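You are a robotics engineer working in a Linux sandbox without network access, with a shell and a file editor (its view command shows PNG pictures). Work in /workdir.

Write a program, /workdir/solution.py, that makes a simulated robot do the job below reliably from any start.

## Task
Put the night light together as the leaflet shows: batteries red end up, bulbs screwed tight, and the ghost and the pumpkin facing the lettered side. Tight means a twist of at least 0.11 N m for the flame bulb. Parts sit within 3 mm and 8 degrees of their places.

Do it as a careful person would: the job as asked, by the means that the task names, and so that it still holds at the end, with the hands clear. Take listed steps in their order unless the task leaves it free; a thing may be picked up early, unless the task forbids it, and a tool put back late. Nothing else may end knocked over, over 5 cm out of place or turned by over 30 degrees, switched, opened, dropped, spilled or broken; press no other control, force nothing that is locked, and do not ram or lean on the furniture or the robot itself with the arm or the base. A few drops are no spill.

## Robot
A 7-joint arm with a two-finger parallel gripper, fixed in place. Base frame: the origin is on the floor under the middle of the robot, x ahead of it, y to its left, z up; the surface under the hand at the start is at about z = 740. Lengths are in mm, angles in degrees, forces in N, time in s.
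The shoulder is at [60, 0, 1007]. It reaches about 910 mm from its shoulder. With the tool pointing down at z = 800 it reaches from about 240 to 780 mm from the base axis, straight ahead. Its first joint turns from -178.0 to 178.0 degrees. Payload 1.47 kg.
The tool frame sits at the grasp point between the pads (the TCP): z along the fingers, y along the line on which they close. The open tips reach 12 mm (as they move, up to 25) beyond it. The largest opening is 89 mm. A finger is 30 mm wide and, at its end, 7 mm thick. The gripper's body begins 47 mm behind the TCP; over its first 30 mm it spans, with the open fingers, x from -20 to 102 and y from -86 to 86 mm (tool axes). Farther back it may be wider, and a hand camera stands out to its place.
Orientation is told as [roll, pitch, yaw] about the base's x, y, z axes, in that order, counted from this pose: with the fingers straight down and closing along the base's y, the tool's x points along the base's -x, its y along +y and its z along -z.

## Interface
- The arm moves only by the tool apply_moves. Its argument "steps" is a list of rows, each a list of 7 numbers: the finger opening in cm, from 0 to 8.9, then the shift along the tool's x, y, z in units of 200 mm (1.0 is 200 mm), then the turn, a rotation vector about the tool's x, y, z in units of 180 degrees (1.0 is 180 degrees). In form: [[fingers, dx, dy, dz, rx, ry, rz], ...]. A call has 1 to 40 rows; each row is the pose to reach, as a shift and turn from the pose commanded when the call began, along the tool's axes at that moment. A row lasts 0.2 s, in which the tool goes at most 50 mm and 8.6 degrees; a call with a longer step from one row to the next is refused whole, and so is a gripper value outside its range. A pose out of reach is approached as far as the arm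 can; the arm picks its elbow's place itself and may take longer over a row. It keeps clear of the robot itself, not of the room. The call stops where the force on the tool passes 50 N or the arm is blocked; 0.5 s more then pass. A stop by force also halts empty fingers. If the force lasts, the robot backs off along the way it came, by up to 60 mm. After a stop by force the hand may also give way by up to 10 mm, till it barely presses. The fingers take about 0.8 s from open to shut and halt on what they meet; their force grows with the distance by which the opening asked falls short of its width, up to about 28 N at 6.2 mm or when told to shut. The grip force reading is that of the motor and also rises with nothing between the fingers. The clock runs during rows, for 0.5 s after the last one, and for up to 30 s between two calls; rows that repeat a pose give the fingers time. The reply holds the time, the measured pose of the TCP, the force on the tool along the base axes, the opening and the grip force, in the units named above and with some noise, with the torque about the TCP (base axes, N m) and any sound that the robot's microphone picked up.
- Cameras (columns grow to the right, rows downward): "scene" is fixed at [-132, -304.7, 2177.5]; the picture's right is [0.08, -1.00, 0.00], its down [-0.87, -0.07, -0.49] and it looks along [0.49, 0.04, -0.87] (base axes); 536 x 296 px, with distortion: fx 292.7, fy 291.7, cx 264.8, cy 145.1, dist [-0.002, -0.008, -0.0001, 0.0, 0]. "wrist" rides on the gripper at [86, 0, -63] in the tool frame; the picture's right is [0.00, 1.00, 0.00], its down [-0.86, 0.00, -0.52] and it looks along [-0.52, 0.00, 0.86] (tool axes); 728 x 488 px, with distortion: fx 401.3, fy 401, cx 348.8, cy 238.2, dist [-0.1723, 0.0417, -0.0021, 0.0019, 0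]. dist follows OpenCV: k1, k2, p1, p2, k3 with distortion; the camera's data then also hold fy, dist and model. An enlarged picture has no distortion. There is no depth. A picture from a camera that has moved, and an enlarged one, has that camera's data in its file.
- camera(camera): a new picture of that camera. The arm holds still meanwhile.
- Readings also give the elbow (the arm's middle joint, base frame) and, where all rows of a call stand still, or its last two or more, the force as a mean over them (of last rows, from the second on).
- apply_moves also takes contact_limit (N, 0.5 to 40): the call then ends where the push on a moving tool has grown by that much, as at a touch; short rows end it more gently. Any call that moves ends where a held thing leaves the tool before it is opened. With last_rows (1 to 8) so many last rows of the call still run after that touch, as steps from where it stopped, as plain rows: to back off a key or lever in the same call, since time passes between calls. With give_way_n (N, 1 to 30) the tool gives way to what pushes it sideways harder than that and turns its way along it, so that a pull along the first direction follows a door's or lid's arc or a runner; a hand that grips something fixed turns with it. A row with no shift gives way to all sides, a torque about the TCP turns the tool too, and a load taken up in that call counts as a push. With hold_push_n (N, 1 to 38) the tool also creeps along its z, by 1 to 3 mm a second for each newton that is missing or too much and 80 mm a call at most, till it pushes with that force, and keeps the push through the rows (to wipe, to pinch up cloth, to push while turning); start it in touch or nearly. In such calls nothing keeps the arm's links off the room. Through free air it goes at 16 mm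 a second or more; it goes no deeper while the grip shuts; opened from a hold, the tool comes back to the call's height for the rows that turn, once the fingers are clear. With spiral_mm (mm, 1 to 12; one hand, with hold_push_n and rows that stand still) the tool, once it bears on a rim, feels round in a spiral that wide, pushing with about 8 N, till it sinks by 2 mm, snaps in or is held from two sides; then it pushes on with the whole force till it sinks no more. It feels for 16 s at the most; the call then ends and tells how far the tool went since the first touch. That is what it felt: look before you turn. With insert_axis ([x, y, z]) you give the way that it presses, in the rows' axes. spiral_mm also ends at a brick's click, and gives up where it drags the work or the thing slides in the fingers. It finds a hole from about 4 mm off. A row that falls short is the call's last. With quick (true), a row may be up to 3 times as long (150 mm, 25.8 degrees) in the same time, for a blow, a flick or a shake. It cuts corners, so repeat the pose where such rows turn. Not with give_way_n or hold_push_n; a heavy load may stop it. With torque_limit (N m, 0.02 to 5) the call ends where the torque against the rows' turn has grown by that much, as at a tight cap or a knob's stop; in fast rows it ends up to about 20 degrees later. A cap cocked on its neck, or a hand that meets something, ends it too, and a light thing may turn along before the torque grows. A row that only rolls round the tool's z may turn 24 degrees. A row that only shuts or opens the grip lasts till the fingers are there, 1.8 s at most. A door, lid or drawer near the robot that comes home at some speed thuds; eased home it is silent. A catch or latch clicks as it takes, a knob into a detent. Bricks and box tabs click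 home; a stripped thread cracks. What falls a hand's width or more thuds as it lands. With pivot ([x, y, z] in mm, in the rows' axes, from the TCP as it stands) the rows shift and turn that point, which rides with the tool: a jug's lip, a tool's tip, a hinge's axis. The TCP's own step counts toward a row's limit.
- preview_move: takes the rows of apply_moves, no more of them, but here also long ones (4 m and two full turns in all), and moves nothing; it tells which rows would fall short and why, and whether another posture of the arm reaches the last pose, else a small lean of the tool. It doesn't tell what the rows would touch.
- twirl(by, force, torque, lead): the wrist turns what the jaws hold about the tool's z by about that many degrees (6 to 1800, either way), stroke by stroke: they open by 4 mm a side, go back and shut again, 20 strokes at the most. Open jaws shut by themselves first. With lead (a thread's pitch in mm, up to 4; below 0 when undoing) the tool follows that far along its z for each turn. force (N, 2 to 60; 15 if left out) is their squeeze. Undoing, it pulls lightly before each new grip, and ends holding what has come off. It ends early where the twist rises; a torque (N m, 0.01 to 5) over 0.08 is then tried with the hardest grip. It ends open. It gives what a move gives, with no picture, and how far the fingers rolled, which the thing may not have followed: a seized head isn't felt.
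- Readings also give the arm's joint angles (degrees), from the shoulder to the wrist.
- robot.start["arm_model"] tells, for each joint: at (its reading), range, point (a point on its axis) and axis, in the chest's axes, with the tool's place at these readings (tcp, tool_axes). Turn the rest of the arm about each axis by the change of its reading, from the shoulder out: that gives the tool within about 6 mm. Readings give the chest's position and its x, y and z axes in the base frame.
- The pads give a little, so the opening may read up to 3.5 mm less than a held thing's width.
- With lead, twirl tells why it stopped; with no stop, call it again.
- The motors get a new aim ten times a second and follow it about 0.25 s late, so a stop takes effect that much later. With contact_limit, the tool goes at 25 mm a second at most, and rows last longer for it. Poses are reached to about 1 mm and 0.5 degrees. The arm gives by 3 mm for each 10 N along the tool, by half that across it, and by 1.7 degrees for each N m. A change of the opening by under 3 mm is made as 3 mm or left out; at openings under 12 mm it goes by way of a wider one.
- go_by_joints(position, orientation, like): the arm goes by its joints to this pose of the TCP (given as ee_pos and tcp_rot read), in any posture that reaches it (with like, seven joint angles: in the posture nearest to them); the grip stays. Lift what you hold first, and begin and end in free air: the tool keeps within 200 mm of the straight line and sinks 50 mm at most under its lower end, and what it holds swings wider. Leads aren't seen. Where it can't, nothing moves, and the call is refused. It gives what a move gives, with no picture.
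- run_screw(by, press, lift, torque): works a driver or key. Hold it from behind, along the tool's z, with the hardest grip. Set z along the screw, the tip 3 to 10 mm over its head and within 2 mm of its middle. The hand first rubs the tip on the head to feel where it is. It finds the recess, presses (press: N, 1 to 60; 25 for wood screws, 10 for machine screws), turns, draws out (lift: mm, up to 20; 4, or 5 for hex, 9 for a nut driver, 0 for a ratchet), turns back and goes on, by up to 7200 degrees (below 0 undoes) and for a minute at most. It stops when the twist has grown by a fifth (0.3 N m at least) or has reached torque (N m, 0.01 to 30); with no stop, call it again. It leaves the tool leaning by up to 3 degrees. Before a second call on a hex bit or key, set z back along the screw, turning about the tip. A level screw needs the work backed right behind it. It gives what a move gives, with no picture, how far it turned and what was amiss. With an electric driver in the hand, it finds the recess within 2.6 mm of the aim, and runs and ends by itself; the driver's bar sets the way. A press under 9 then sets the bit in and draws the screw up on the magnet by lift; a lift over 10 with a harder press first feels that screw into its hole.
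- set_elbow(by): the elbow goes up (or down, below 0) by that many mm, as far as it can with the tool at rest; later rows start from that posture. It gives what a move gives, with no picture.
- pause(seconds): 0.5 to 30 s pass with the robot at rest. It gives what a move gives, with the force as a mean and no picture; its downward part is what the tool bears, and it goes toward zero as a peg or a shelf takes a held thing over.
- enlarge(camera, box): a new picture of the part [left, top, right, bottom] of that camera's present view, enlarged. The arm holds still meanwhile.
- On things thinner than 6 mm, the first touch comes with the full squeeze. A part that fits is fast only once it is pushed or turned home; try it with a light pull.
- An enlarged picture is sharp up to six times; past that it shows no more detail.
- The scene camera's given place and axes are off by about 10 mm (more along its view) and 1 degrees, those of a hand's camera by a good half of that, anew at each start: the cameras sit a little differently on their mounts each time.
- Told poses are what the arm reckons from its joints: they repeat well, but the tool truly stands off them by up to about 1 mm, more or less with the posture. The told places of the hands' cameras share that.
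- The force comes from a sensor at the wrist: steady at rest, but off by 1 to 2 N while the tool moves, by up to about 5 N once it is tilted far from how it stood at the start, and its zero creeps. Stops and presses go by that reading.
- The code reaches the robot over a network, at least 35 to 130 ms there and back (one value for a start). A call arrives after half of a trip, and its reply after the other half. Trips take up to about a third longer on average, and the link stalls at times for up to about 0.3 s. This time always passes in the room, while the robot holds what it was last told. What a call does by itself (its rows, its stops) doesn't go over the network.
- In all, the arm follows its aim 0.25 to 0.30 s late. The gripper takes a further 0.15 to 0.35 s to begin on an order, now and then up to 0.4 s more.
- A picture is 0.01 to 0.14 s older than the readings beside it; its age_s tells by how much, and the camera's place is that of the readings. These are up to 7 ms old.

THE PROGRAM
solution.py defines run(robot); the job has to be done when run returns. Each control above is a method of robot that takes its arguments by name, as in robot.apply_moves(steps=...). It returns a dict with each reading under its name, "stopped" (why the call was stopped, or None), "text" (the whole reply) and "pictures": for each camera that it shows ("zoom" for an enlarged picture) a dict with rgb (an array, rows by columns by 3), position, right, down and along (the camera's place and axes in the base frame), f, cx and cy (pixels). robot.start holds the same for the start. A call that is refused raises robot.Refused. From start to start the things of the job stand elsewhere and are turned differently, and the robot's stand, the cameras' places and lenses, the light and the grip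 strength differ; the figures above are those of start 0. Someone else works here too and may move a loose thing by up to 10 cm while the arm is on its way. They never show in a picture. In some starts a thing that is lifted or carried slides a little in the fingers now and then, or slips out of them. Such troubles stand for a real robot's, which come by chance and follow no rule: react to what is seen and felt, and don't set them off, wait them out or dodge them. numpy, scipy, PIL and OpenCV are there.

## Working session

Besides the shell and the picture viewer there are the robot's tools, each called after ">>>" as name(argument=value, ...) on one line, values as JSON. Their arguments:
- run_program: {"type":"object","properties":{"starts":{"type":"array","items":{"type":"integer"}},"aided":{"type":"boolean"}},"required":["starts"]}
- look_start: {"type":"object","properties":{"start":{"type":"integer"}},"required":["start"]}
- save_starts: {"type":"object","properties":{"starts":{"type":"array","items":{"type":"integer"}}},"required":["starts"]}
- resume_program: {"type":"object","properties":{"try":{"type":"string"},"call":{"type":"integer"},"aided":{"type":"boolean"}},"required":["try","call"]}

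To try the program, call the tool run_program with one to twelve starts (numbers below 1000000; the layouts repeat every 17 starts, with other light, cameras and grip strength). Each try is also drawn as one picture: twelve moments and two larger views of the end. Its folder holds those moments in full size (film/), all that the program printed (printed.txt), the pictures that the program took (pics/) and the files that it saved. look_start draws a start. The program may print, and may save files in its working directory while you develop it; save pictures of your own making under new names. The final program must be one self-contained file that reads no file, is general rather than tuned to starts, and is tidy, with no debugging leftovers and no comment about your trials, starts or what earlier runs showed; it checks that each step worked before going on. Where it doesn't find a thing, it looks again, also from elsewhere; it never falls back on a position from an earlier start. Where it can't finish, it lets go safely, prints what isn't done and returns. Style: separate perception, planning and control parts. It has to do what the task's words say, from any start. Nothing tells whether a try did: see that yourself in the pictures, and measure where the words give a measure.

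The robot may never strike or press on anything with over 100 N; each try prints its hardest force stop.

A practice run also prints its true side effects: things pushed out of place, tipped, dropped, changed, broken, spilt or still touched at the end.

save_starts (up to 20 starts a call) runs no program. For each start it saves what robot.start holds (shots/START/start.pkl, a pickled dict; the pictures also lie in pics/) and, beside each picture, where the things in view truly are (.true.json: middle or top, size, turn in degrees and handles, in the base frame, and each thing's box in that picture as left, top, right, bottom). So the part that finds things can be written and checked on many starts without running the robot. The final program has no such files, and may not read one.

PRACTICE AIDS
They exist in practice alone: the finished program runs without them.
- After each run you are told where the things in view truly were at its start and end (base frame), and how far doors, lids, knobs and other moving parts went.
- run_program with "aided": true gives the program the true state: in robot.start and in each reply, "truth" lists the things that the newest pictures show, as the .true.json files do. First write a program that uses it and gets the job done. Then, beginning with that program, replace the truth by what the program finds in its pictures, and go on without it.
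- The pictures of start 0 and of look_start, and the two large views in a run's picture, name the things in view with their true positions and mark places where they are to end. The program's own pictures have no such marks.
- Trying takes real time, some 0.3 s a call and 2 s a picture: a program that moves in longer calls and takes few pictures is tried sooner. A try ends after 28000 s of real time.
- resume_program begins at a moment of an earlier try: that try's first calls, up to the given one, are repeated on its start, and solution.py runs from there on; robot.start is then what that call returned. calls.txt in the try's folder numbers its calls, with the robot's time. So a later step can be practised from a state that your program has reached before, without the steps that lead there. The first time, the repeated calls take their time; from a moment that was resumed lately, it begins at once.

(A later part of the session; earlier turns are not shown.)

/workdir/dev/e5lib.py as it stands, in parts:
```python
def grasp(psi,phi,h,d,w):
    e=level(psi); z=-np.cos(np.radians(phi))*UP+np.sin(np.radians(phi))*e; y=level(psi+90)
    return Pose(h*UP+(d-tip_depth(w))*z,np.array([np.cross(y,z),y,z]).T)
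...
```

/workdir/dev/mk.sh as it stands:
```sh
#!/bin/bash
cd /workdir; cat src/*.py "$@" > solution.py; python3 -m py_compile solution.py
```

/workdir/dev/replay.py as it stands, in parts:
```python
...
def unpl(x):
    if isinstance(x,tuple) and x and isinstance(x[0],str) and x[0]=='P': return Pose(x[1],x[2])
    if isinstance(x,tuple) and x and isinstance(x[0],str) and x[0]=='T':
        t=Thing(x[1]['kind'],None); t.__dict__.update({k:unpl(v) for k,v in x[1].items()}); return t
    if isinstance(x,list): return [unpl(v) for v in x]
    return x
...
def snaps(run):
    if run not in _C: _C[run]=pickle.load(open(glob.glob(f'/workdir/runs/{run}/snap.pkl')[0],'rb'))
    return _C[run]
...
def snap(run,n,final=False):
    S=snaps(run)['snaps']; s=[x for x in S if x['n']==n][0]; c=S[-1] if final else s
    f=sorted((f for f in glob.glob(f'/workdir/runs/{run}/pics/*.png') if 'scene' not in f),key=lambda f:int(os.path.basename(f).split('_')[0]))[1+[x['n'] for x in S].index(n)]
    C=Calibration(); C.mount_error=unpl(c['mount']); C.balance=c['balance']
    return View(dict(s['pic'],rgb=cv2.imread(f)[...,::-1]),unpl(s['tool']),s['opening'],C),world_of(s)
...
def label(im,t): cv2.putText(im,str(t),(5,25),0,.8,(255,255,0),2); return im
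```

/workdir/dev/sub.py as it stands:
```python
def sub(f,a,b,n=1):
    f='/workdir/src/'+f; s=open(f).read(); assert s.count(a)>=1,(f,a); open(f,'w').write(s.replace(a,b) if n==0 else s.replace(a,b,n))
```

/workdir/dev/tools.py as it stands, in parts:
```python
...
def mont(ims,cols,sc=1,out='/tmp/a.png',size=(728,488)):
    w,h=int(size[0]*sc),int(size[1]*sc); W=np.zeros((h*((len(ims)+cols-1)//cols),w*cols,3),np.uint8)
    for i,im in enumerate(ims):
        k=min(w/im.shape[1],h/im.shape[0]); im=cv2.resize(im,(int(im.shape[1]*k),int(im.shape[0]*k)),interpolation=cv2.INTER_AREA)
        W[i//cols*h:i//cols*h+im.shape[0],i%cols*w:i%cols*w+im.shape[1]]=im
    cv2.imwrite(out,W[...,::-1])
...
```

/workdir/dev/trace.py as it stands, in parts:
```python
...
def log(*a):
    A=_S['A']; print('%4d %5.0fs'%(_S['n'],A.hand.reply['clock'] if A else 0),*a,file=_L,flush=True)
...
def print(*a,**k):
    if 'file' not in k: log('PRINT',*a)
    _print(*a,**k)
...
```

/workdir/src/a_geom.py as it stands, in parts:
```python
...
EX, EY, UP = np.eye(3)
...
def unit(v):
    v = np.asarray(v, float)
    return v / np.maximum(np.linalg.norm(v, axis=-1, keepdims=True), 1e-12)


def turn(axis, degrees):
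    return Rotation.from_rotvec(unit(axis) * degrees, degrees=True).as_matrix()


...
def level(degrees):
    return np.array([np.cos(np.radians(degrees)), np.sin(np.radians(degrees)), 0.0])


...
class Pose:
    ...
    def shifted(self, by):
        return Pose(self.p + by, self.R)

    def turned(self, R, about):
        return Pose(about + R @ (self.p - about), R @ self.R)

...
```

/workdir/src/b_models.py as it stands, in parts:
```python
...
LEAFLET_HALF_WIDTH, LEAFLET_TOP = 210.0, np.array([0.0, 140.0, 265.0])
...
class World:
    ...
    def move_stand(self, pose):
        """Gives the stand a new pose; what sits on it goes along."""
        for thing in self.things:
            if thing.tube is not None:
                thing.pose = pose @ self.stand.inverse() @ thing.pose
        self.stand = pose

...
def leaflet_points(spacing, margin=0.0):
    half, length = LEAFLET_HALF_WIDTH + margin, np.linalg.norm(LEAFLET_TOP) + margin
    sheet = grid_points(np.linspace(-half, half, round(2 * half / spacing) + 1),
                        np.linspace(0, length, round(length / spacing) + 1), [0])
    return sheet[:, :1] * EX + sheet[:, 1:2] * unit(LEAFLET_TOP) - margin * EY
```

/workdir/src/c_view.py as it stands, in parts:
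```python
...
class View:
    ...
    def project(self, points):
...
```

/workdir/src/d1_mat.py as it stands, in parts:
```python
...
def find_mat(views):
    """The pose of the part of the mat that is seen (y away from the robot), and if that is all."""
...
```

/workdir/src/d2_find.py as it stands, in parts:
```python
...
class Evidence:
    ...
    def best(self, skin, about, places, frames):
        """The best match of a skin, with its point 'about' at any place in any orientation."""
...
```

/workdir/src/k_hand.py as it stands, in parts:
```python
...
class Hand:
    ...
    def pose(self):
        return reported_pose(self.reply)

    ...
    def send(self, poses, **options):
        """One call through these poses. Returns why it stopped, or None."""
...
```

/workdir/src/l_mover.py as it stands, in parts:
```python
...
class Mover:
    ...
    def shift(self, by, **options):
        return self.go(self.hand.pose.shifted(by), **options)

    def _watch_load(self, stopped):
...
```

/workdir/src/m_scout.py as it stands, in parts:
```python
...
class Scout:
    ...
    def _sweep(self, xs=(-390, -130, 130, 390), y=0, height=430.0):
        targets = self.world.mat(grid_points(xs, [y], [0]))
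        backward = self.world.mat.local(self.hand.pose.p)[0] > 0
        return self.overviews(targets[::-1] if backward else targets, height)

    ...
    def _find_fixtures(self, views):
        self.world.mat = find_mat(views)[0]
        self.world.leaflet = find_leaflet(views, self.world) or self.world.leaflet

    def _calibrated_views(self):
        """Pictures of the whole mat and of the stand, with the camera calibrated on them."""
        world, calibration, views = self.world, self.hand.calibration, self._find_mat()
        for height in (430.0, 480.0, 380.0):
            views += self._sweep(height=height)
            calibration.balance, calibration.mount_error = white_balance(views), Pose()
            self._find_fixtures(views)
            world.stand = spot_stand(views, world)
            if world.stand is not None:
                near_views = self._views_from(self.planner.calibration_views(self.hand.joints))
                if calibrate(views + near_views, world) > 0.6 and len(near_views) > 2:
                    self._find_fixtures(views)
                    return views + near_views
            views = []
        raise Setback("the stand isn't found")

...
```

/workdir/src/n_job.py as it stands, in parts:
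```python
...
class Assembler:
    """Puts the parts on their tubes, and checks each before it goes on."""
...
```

View /tmp/a.png

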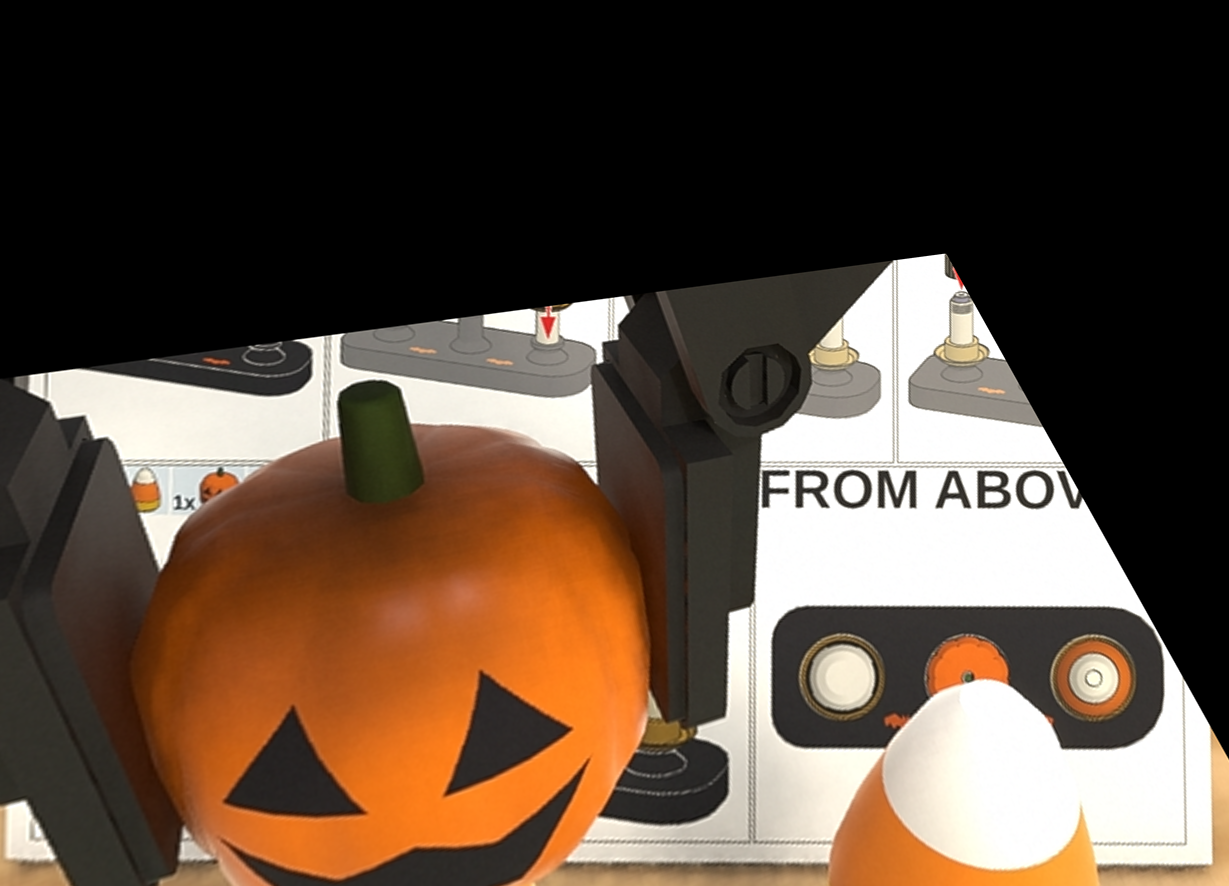

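```bash
cd /workdir; cat > /tmp/t.py <<'E'
exec(open('/workdir/dev/replay.py').read())
ims={}
for d in sorted(glob.glob('runs/01[789]*')):
    run=os.path.basename(d); S=snaps(run)['snaps']; L=unpl(S[-1]['world']['leaflet']); best=[]
    if L is None: continue
    for s in S[:12]:
        p=s['pic']; eye=np.array(p['position']); pts=L(leaflet_points(30))
        q=(pts-eye)@np.array([p['right'],p['down'],p['along']]).T
        ok=(q[:,2]>0)&(abs(q[:,0]/q[:,2])<.9)&(q[:,1]/q[:,2]>-.62)&(q[:,1]/q[:,2]<.4)
        n=L.R@unit(np.cross(EX,LEAFLET_TOP)); best.append((np.sum(ok*np.sqrt(abs(unit(eye-pts)@n))),s['n']))
    v,W=snap(run,max(best)[1],True); xs,ys=np.meshgrid(np.arange(-215,215,.9),np.arange(305,-5,-.9))
    P=L(xs[...,None]*EX+ys[...,None]*unit(LEAFLET_TOP)); px=v.project(P).astype(np.float32)
    ims[int(run.split('start')[1])%17]=label(cv2.remap(v.rgb,px[...,0],px[...,1],cv2.INTER_CUBIC),run)
print(sorted(ims)); mont([ims[k] for k in sorted(ims)],4,1,size=(478,345))
E
python3 /tmp/t.py
```

```text
[0, 1, 2, 3, 4, 5, 6, 7, 8, 9, 10, 11, 12, 13, 14, 15, 16]
```

View /tmp/a.png

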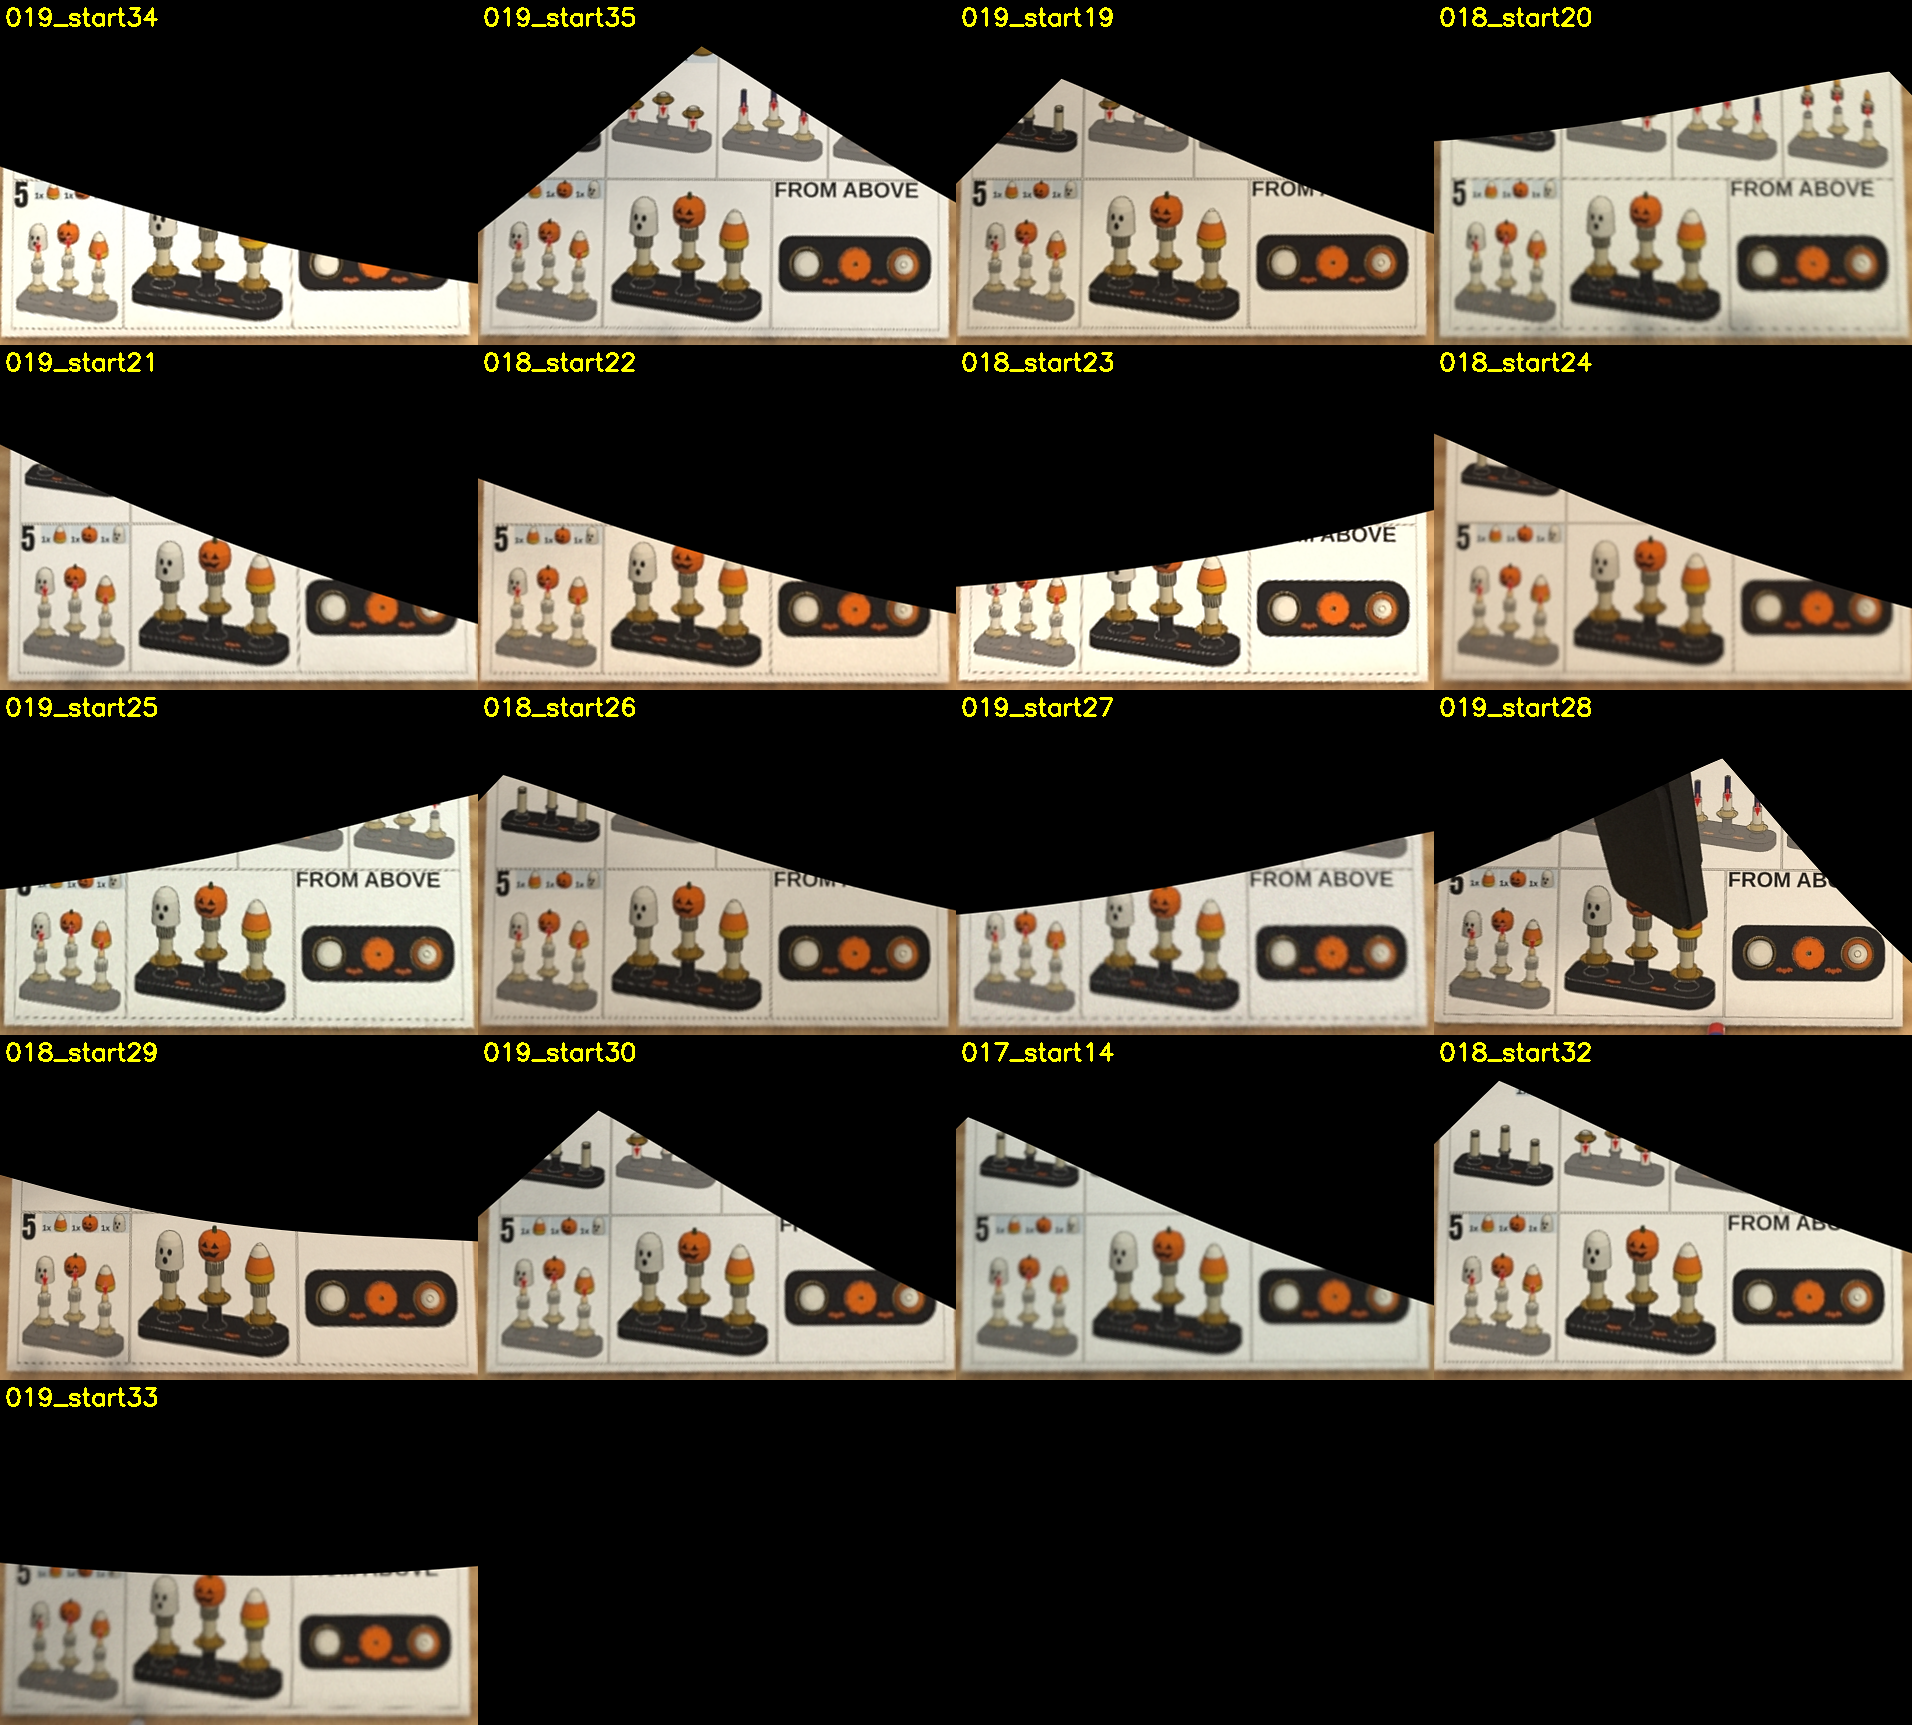

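```bash
cd /workdir; grep -B2 "left the tool" runs/01[2-8]*/dev.log | cut -c1-170 | head -60; cat src/e_calib.py | head -80
```

```text
runs/015_start1/dev.log- 175   345s  relocate bulb True 1.0 [ 2.9 -1.8  0.7] err [ 0.1  0.4 -0. ] tilt 90/90
runs/015_start1/dev.log- 179   354s  grip 30.3 27.5 [ 0.   0.2 -0. ] [ 10.3  62.1  -5.   57.4 -30.2  84.4 130. ]
runs/015_start1/dev.log: 181   356s   stop apply_moves stopped in row 7: the held thing left the tool; the commanded pose is now the measured one [-0.1, -0.1, -0.1] [('he
--
runs/015_start14/dev.log- 105   208s  relocate collar True 0.77 [ 0.5 -0.3  1. ] err [-1.4 -0.1 -1.3] tilt 3/0
runs/015_start14/dev.log- 109   217s  grip 32.1 16.4 [ 0.1 -0.1  0.6] [ 53.2  12.9  21.1 138.7  -4.8  27.8 -31.9]
runs/015_start14/dev.log: 110   217s   stop apply_moves stopped in row 4: the held thing left the tool; the commanded pose is now the measured one [0.5, -0.7, -0.4] 
--
runs/015_start4/dev.log-  94   208s  relocate collar True 0.58 [ 2.5 -0.1  1.5] err [ 1.6 -0.2  1.7] tilt 1/0
runs/015_start4/dev.log-  98   217s  grip 32.8 19.6 [-0.2 -0.   0.1] [  5.8  -1.4 -27.5 155.3  -2.3  26.3  -6.7]
runs/015_start4/dev.log:  99   217s   stop apply_moves stopped in row 4: the held thing left the tool; the commanded pose is now the measured one [0.5, -0.3, 0.3] 
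--
runs/015_start4/dev.log- 137   294s  relocate collar True 0.75 [1.  0.  0.8] err [3.2 0.  0.8] tilt 1/0
runs/015_start4/dev.log- 141   303s  grip 32.4 16.2 [ 0.4 -0.1 -0.5] [-51.7  -0.9  30.4 155.2   1.9  25.6 128.5]
runs/015_start4/dev.log: 143   305s   stop apply_moves stopped in row 5: the held thing left the tool; the commanded pose is now the measured one [0.3, -0.1, 0.5] [('hear
--
runs/018_start20/dev.log- 177   328s  relocate battery True 0.84 [-0.9 -0.7  1.2] err [ 1.5 -0.6  0.8] tilt 0/0
runs/018_start20/dev.log- 181   336s  grip 14.1 20.5 [-0.2 -0.   0.2] [ -4.4  20.   10.7 120.2  -5.   40.3  59.3]
runs/018_start20/dev.log: 182   336s   stop apply_moves stopped in row 4: the held thing left the tool; the commanded pose is now the measured one [0.2, 0.3, -0.3] 
--
runs/018_start20/dev.log- 334   827s  relocate bulb True 0.95 [-0.2  1.4  1.1] err [ 1.7 -0.7  0.5] tilt 90/90
runs/018_start20/dev.log- 338   835s  grip 30.4 19.6 [ 0.1 -0.4  0.1] [ -98.2   44.6   21.6   97.3   34.5   65.2 -132.2]
runs/018_start20/dev.log: 339   835s   stop apply_moves stopped in row 4: the held thing left the tool; the commanded pose is now the measured one [-1.6, -0.4, -2.5] 
def matched_rays(views):
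    """For each pair of views, the rays (in their cameras' frames) to features seen in both."""
    sift, matcher, features = cv2.SIFT_create(900, contrastThreshold=0.015), cv2.BFMatcher(), []
    for view in views:
        keys, looks = sift.detectAndCompute(cv2.cvtColor(view.rgb, cv2.COLOR_RGB2GRAY), None)
        if len(keys) > 20:
            rays = view.directions(np.array([key.pt for key in keys]) - 0.25)
            free = ~view.behind_fingers(view.camera(400 * rays), margin=4.0)
            features.append((view, rays[free], looks[free]))
    for i, (a, rays_a, looks_a) in enumerate(features):
        for b, rays_b, looks_b in features[:i]:
            pairs = [(m.queryIdx, m.trainIdx) for m, n in matcher.knnMatch(looks_a, looks_b, k=2)
                     if m.distance < 0.7 * n.distance]
            if len(pairs) > 10 and np.linalg.norm(a.eye - b.eye) > 20:
                yield a, b, rays_a[[m for m, _ in pairs]], rays_b[[n for _, n in pairs]]


def small_pose(x):
    return Pose(x[:3], Rotation.from_rotvec(x[3:6], degrees=True).as_matrix())


def ray_gaps(pairs, mount_error):
    """By how many pixels the matched rays pass each other."""
    gaps = [np.zeros(0)]
    for a, b, rays_a, rays_b in pairs:
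        first, second = a.told @ mount_error, b.told @ mount_error
        base, rays_b = unit(second.p - first.p), rays_b @ second.R.T
        normal_a, normal_b = np.cross(base, rays_a @ first.R.T), np.cross(base, rays_b)
        gaps.append(a.f[0] * np.sum(normal_a * rays_b, axis=1)
                    / np.sqrt(np.sum(normal_a ** 2 + normal_b ** 2, axis=1)))
    return np.concatenate(gaps)


def calibrate(views, world):
    """Finds how the camera sits on its mount, and refines the pose of the stand with it.

    The rays to matched features have to meet, and the tubes, whose height is known,
    have to fit their outlines. Returns the share of these that found an edge.
    """
    pairs, calibration, stand = list(matched_rays(views)), views[0].calibration, world.stand
    x = np.zeros(9)

    def stand_at(x):
        return Pose([*(stand.p[:2] + x[6:8]), MAT_Z], turn(UP, heading(stand.R[:, 0]) + x[8]))

    def feature_misfit(x, scale):
        gaps = ray_gaps(pairs, small_pose(x)) / scale
        softened = np.sign(gaps) * np.sqrt(np.log1p(gaps ** 2))
        return np.r_[softened * np.sqrt(15 / (len(gaps) + 15)), x / [6, 6, 6, 1, 1, 1, 20, 20, 10]]

    def apparent(x, view):
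        return view.camera @ (view.told @ small_pose(x)).inverse() @ stand_at(x)

    def outline_misfit(x, targets):
        return np.concatenate([weight * np.sum((apparent(x, view)(e.points) - target) * e.across, 1)
                               for view, e, target, weight in targets])

    x = least_squares(feature_misfit, x, args=(3.0,), x_scale="jac").x
    for span in (12.0, 7.0, 4.0, 2.0, 1.2):
        calibration.mount_error = small_pose(x)
        edges = [(view, Edges(view, STAND_BODY, stand_at(x), (), 1.3 * span)) for view in views]
        edges = [(view, e) for view, e in edges if len(e.points)]
        for spread in span * np.array([1, 0.7, 0.5, 0.35]) if edges else ():
            targets = []
            for view, e in edges:
                gaps, weight = e.match(apparent(x, view), spread)
                weight *= 100 / (len(gaps) + 100) / (0.4 ** 2 + e.pixel ** 2 + 0.1 * spread ** 2)
                targets.append((view, e, apparent(x, view)(e.points) + gaps[:, None] * e.across,
                                np.sqrt(weight)))
            x = least_squares(lambda x: np.r_[feature_misfit(x, 1.0), outline_misfit(x, targets)],
                              x, x_scale="jac", max_nfev=4).x
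    calibration.mount_error, world.stand = small_pose(x), stand_at(x)
    fixed = near(world.stand, 0.1, 0.001)
    return fit_outline(views, STAND_BODY, world.stand, fixed, spans=(1.5,))[1]
```

```bash
cd /workdir; cat > /tmp/e.py <<'E'
exec(open('/workdir/dev/sub.py').read())
sub('m_scout.py','''        self.world.mat = find_mat(views)[0]
''','''        self.world.mat = find_mat(views)[0] or self.world.mat
''')
sub('m_scout.py','''            views += self._sweep(height=height)
            calibration''','''            views = views[:1] + self._sweep(height=height)
            calibration''') if 0 else None
E
python3 /tmp/e.py; cat > dev/drops.py <<'E'

# ---- development: deliberate drops, and a shifted belief about the stand ----
_RNG=[None]; _DROPPED=[]
_take=Assembler.take
def _dtake(self,grasp):
    if _RNG[0] is None: _RNG[0]=np.random.default_rng(int(abs(self.hand.robot.start['ee_pos'][1])*10))
    g=_RNG[0]; r=_take(self,grasp); k=grasp.thing.kind
    if r and k not in _DROPPED and grasp.fitting:
        _DROPPED.append(k)
        h=g.uniform(0,110); log('DROP',k,round(50+h))
        self.mover.shift(h*UP+1e-3)
        asked=self.hand.asked_opening; self.hand.asked_opening=asked+25
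        d=level(g.uniform(0,360))*8+10*UP
        self.hand.send([self.hand.pose.shifted(i*d) for i in range(1,5)])
        self.hand.asked_opening=asked
        self.mover._watch_load('dropped')
    elif r and grasp.fitting and g.random()<.12:
        W=self.world; old=W.stand; W.move_stand(old.turned(turn(UP,g.uniform(-20,20)),old.p).shifted(level(g.uniform(0,360))*g.uniform(20,90))); log('SHIFT stand belief',W.stand.p-old.p)
    return r
Assembler.take=_dtake
E
dev/mk.sh dev/trace.py dev/drops.py
```

```text
(no output)
```

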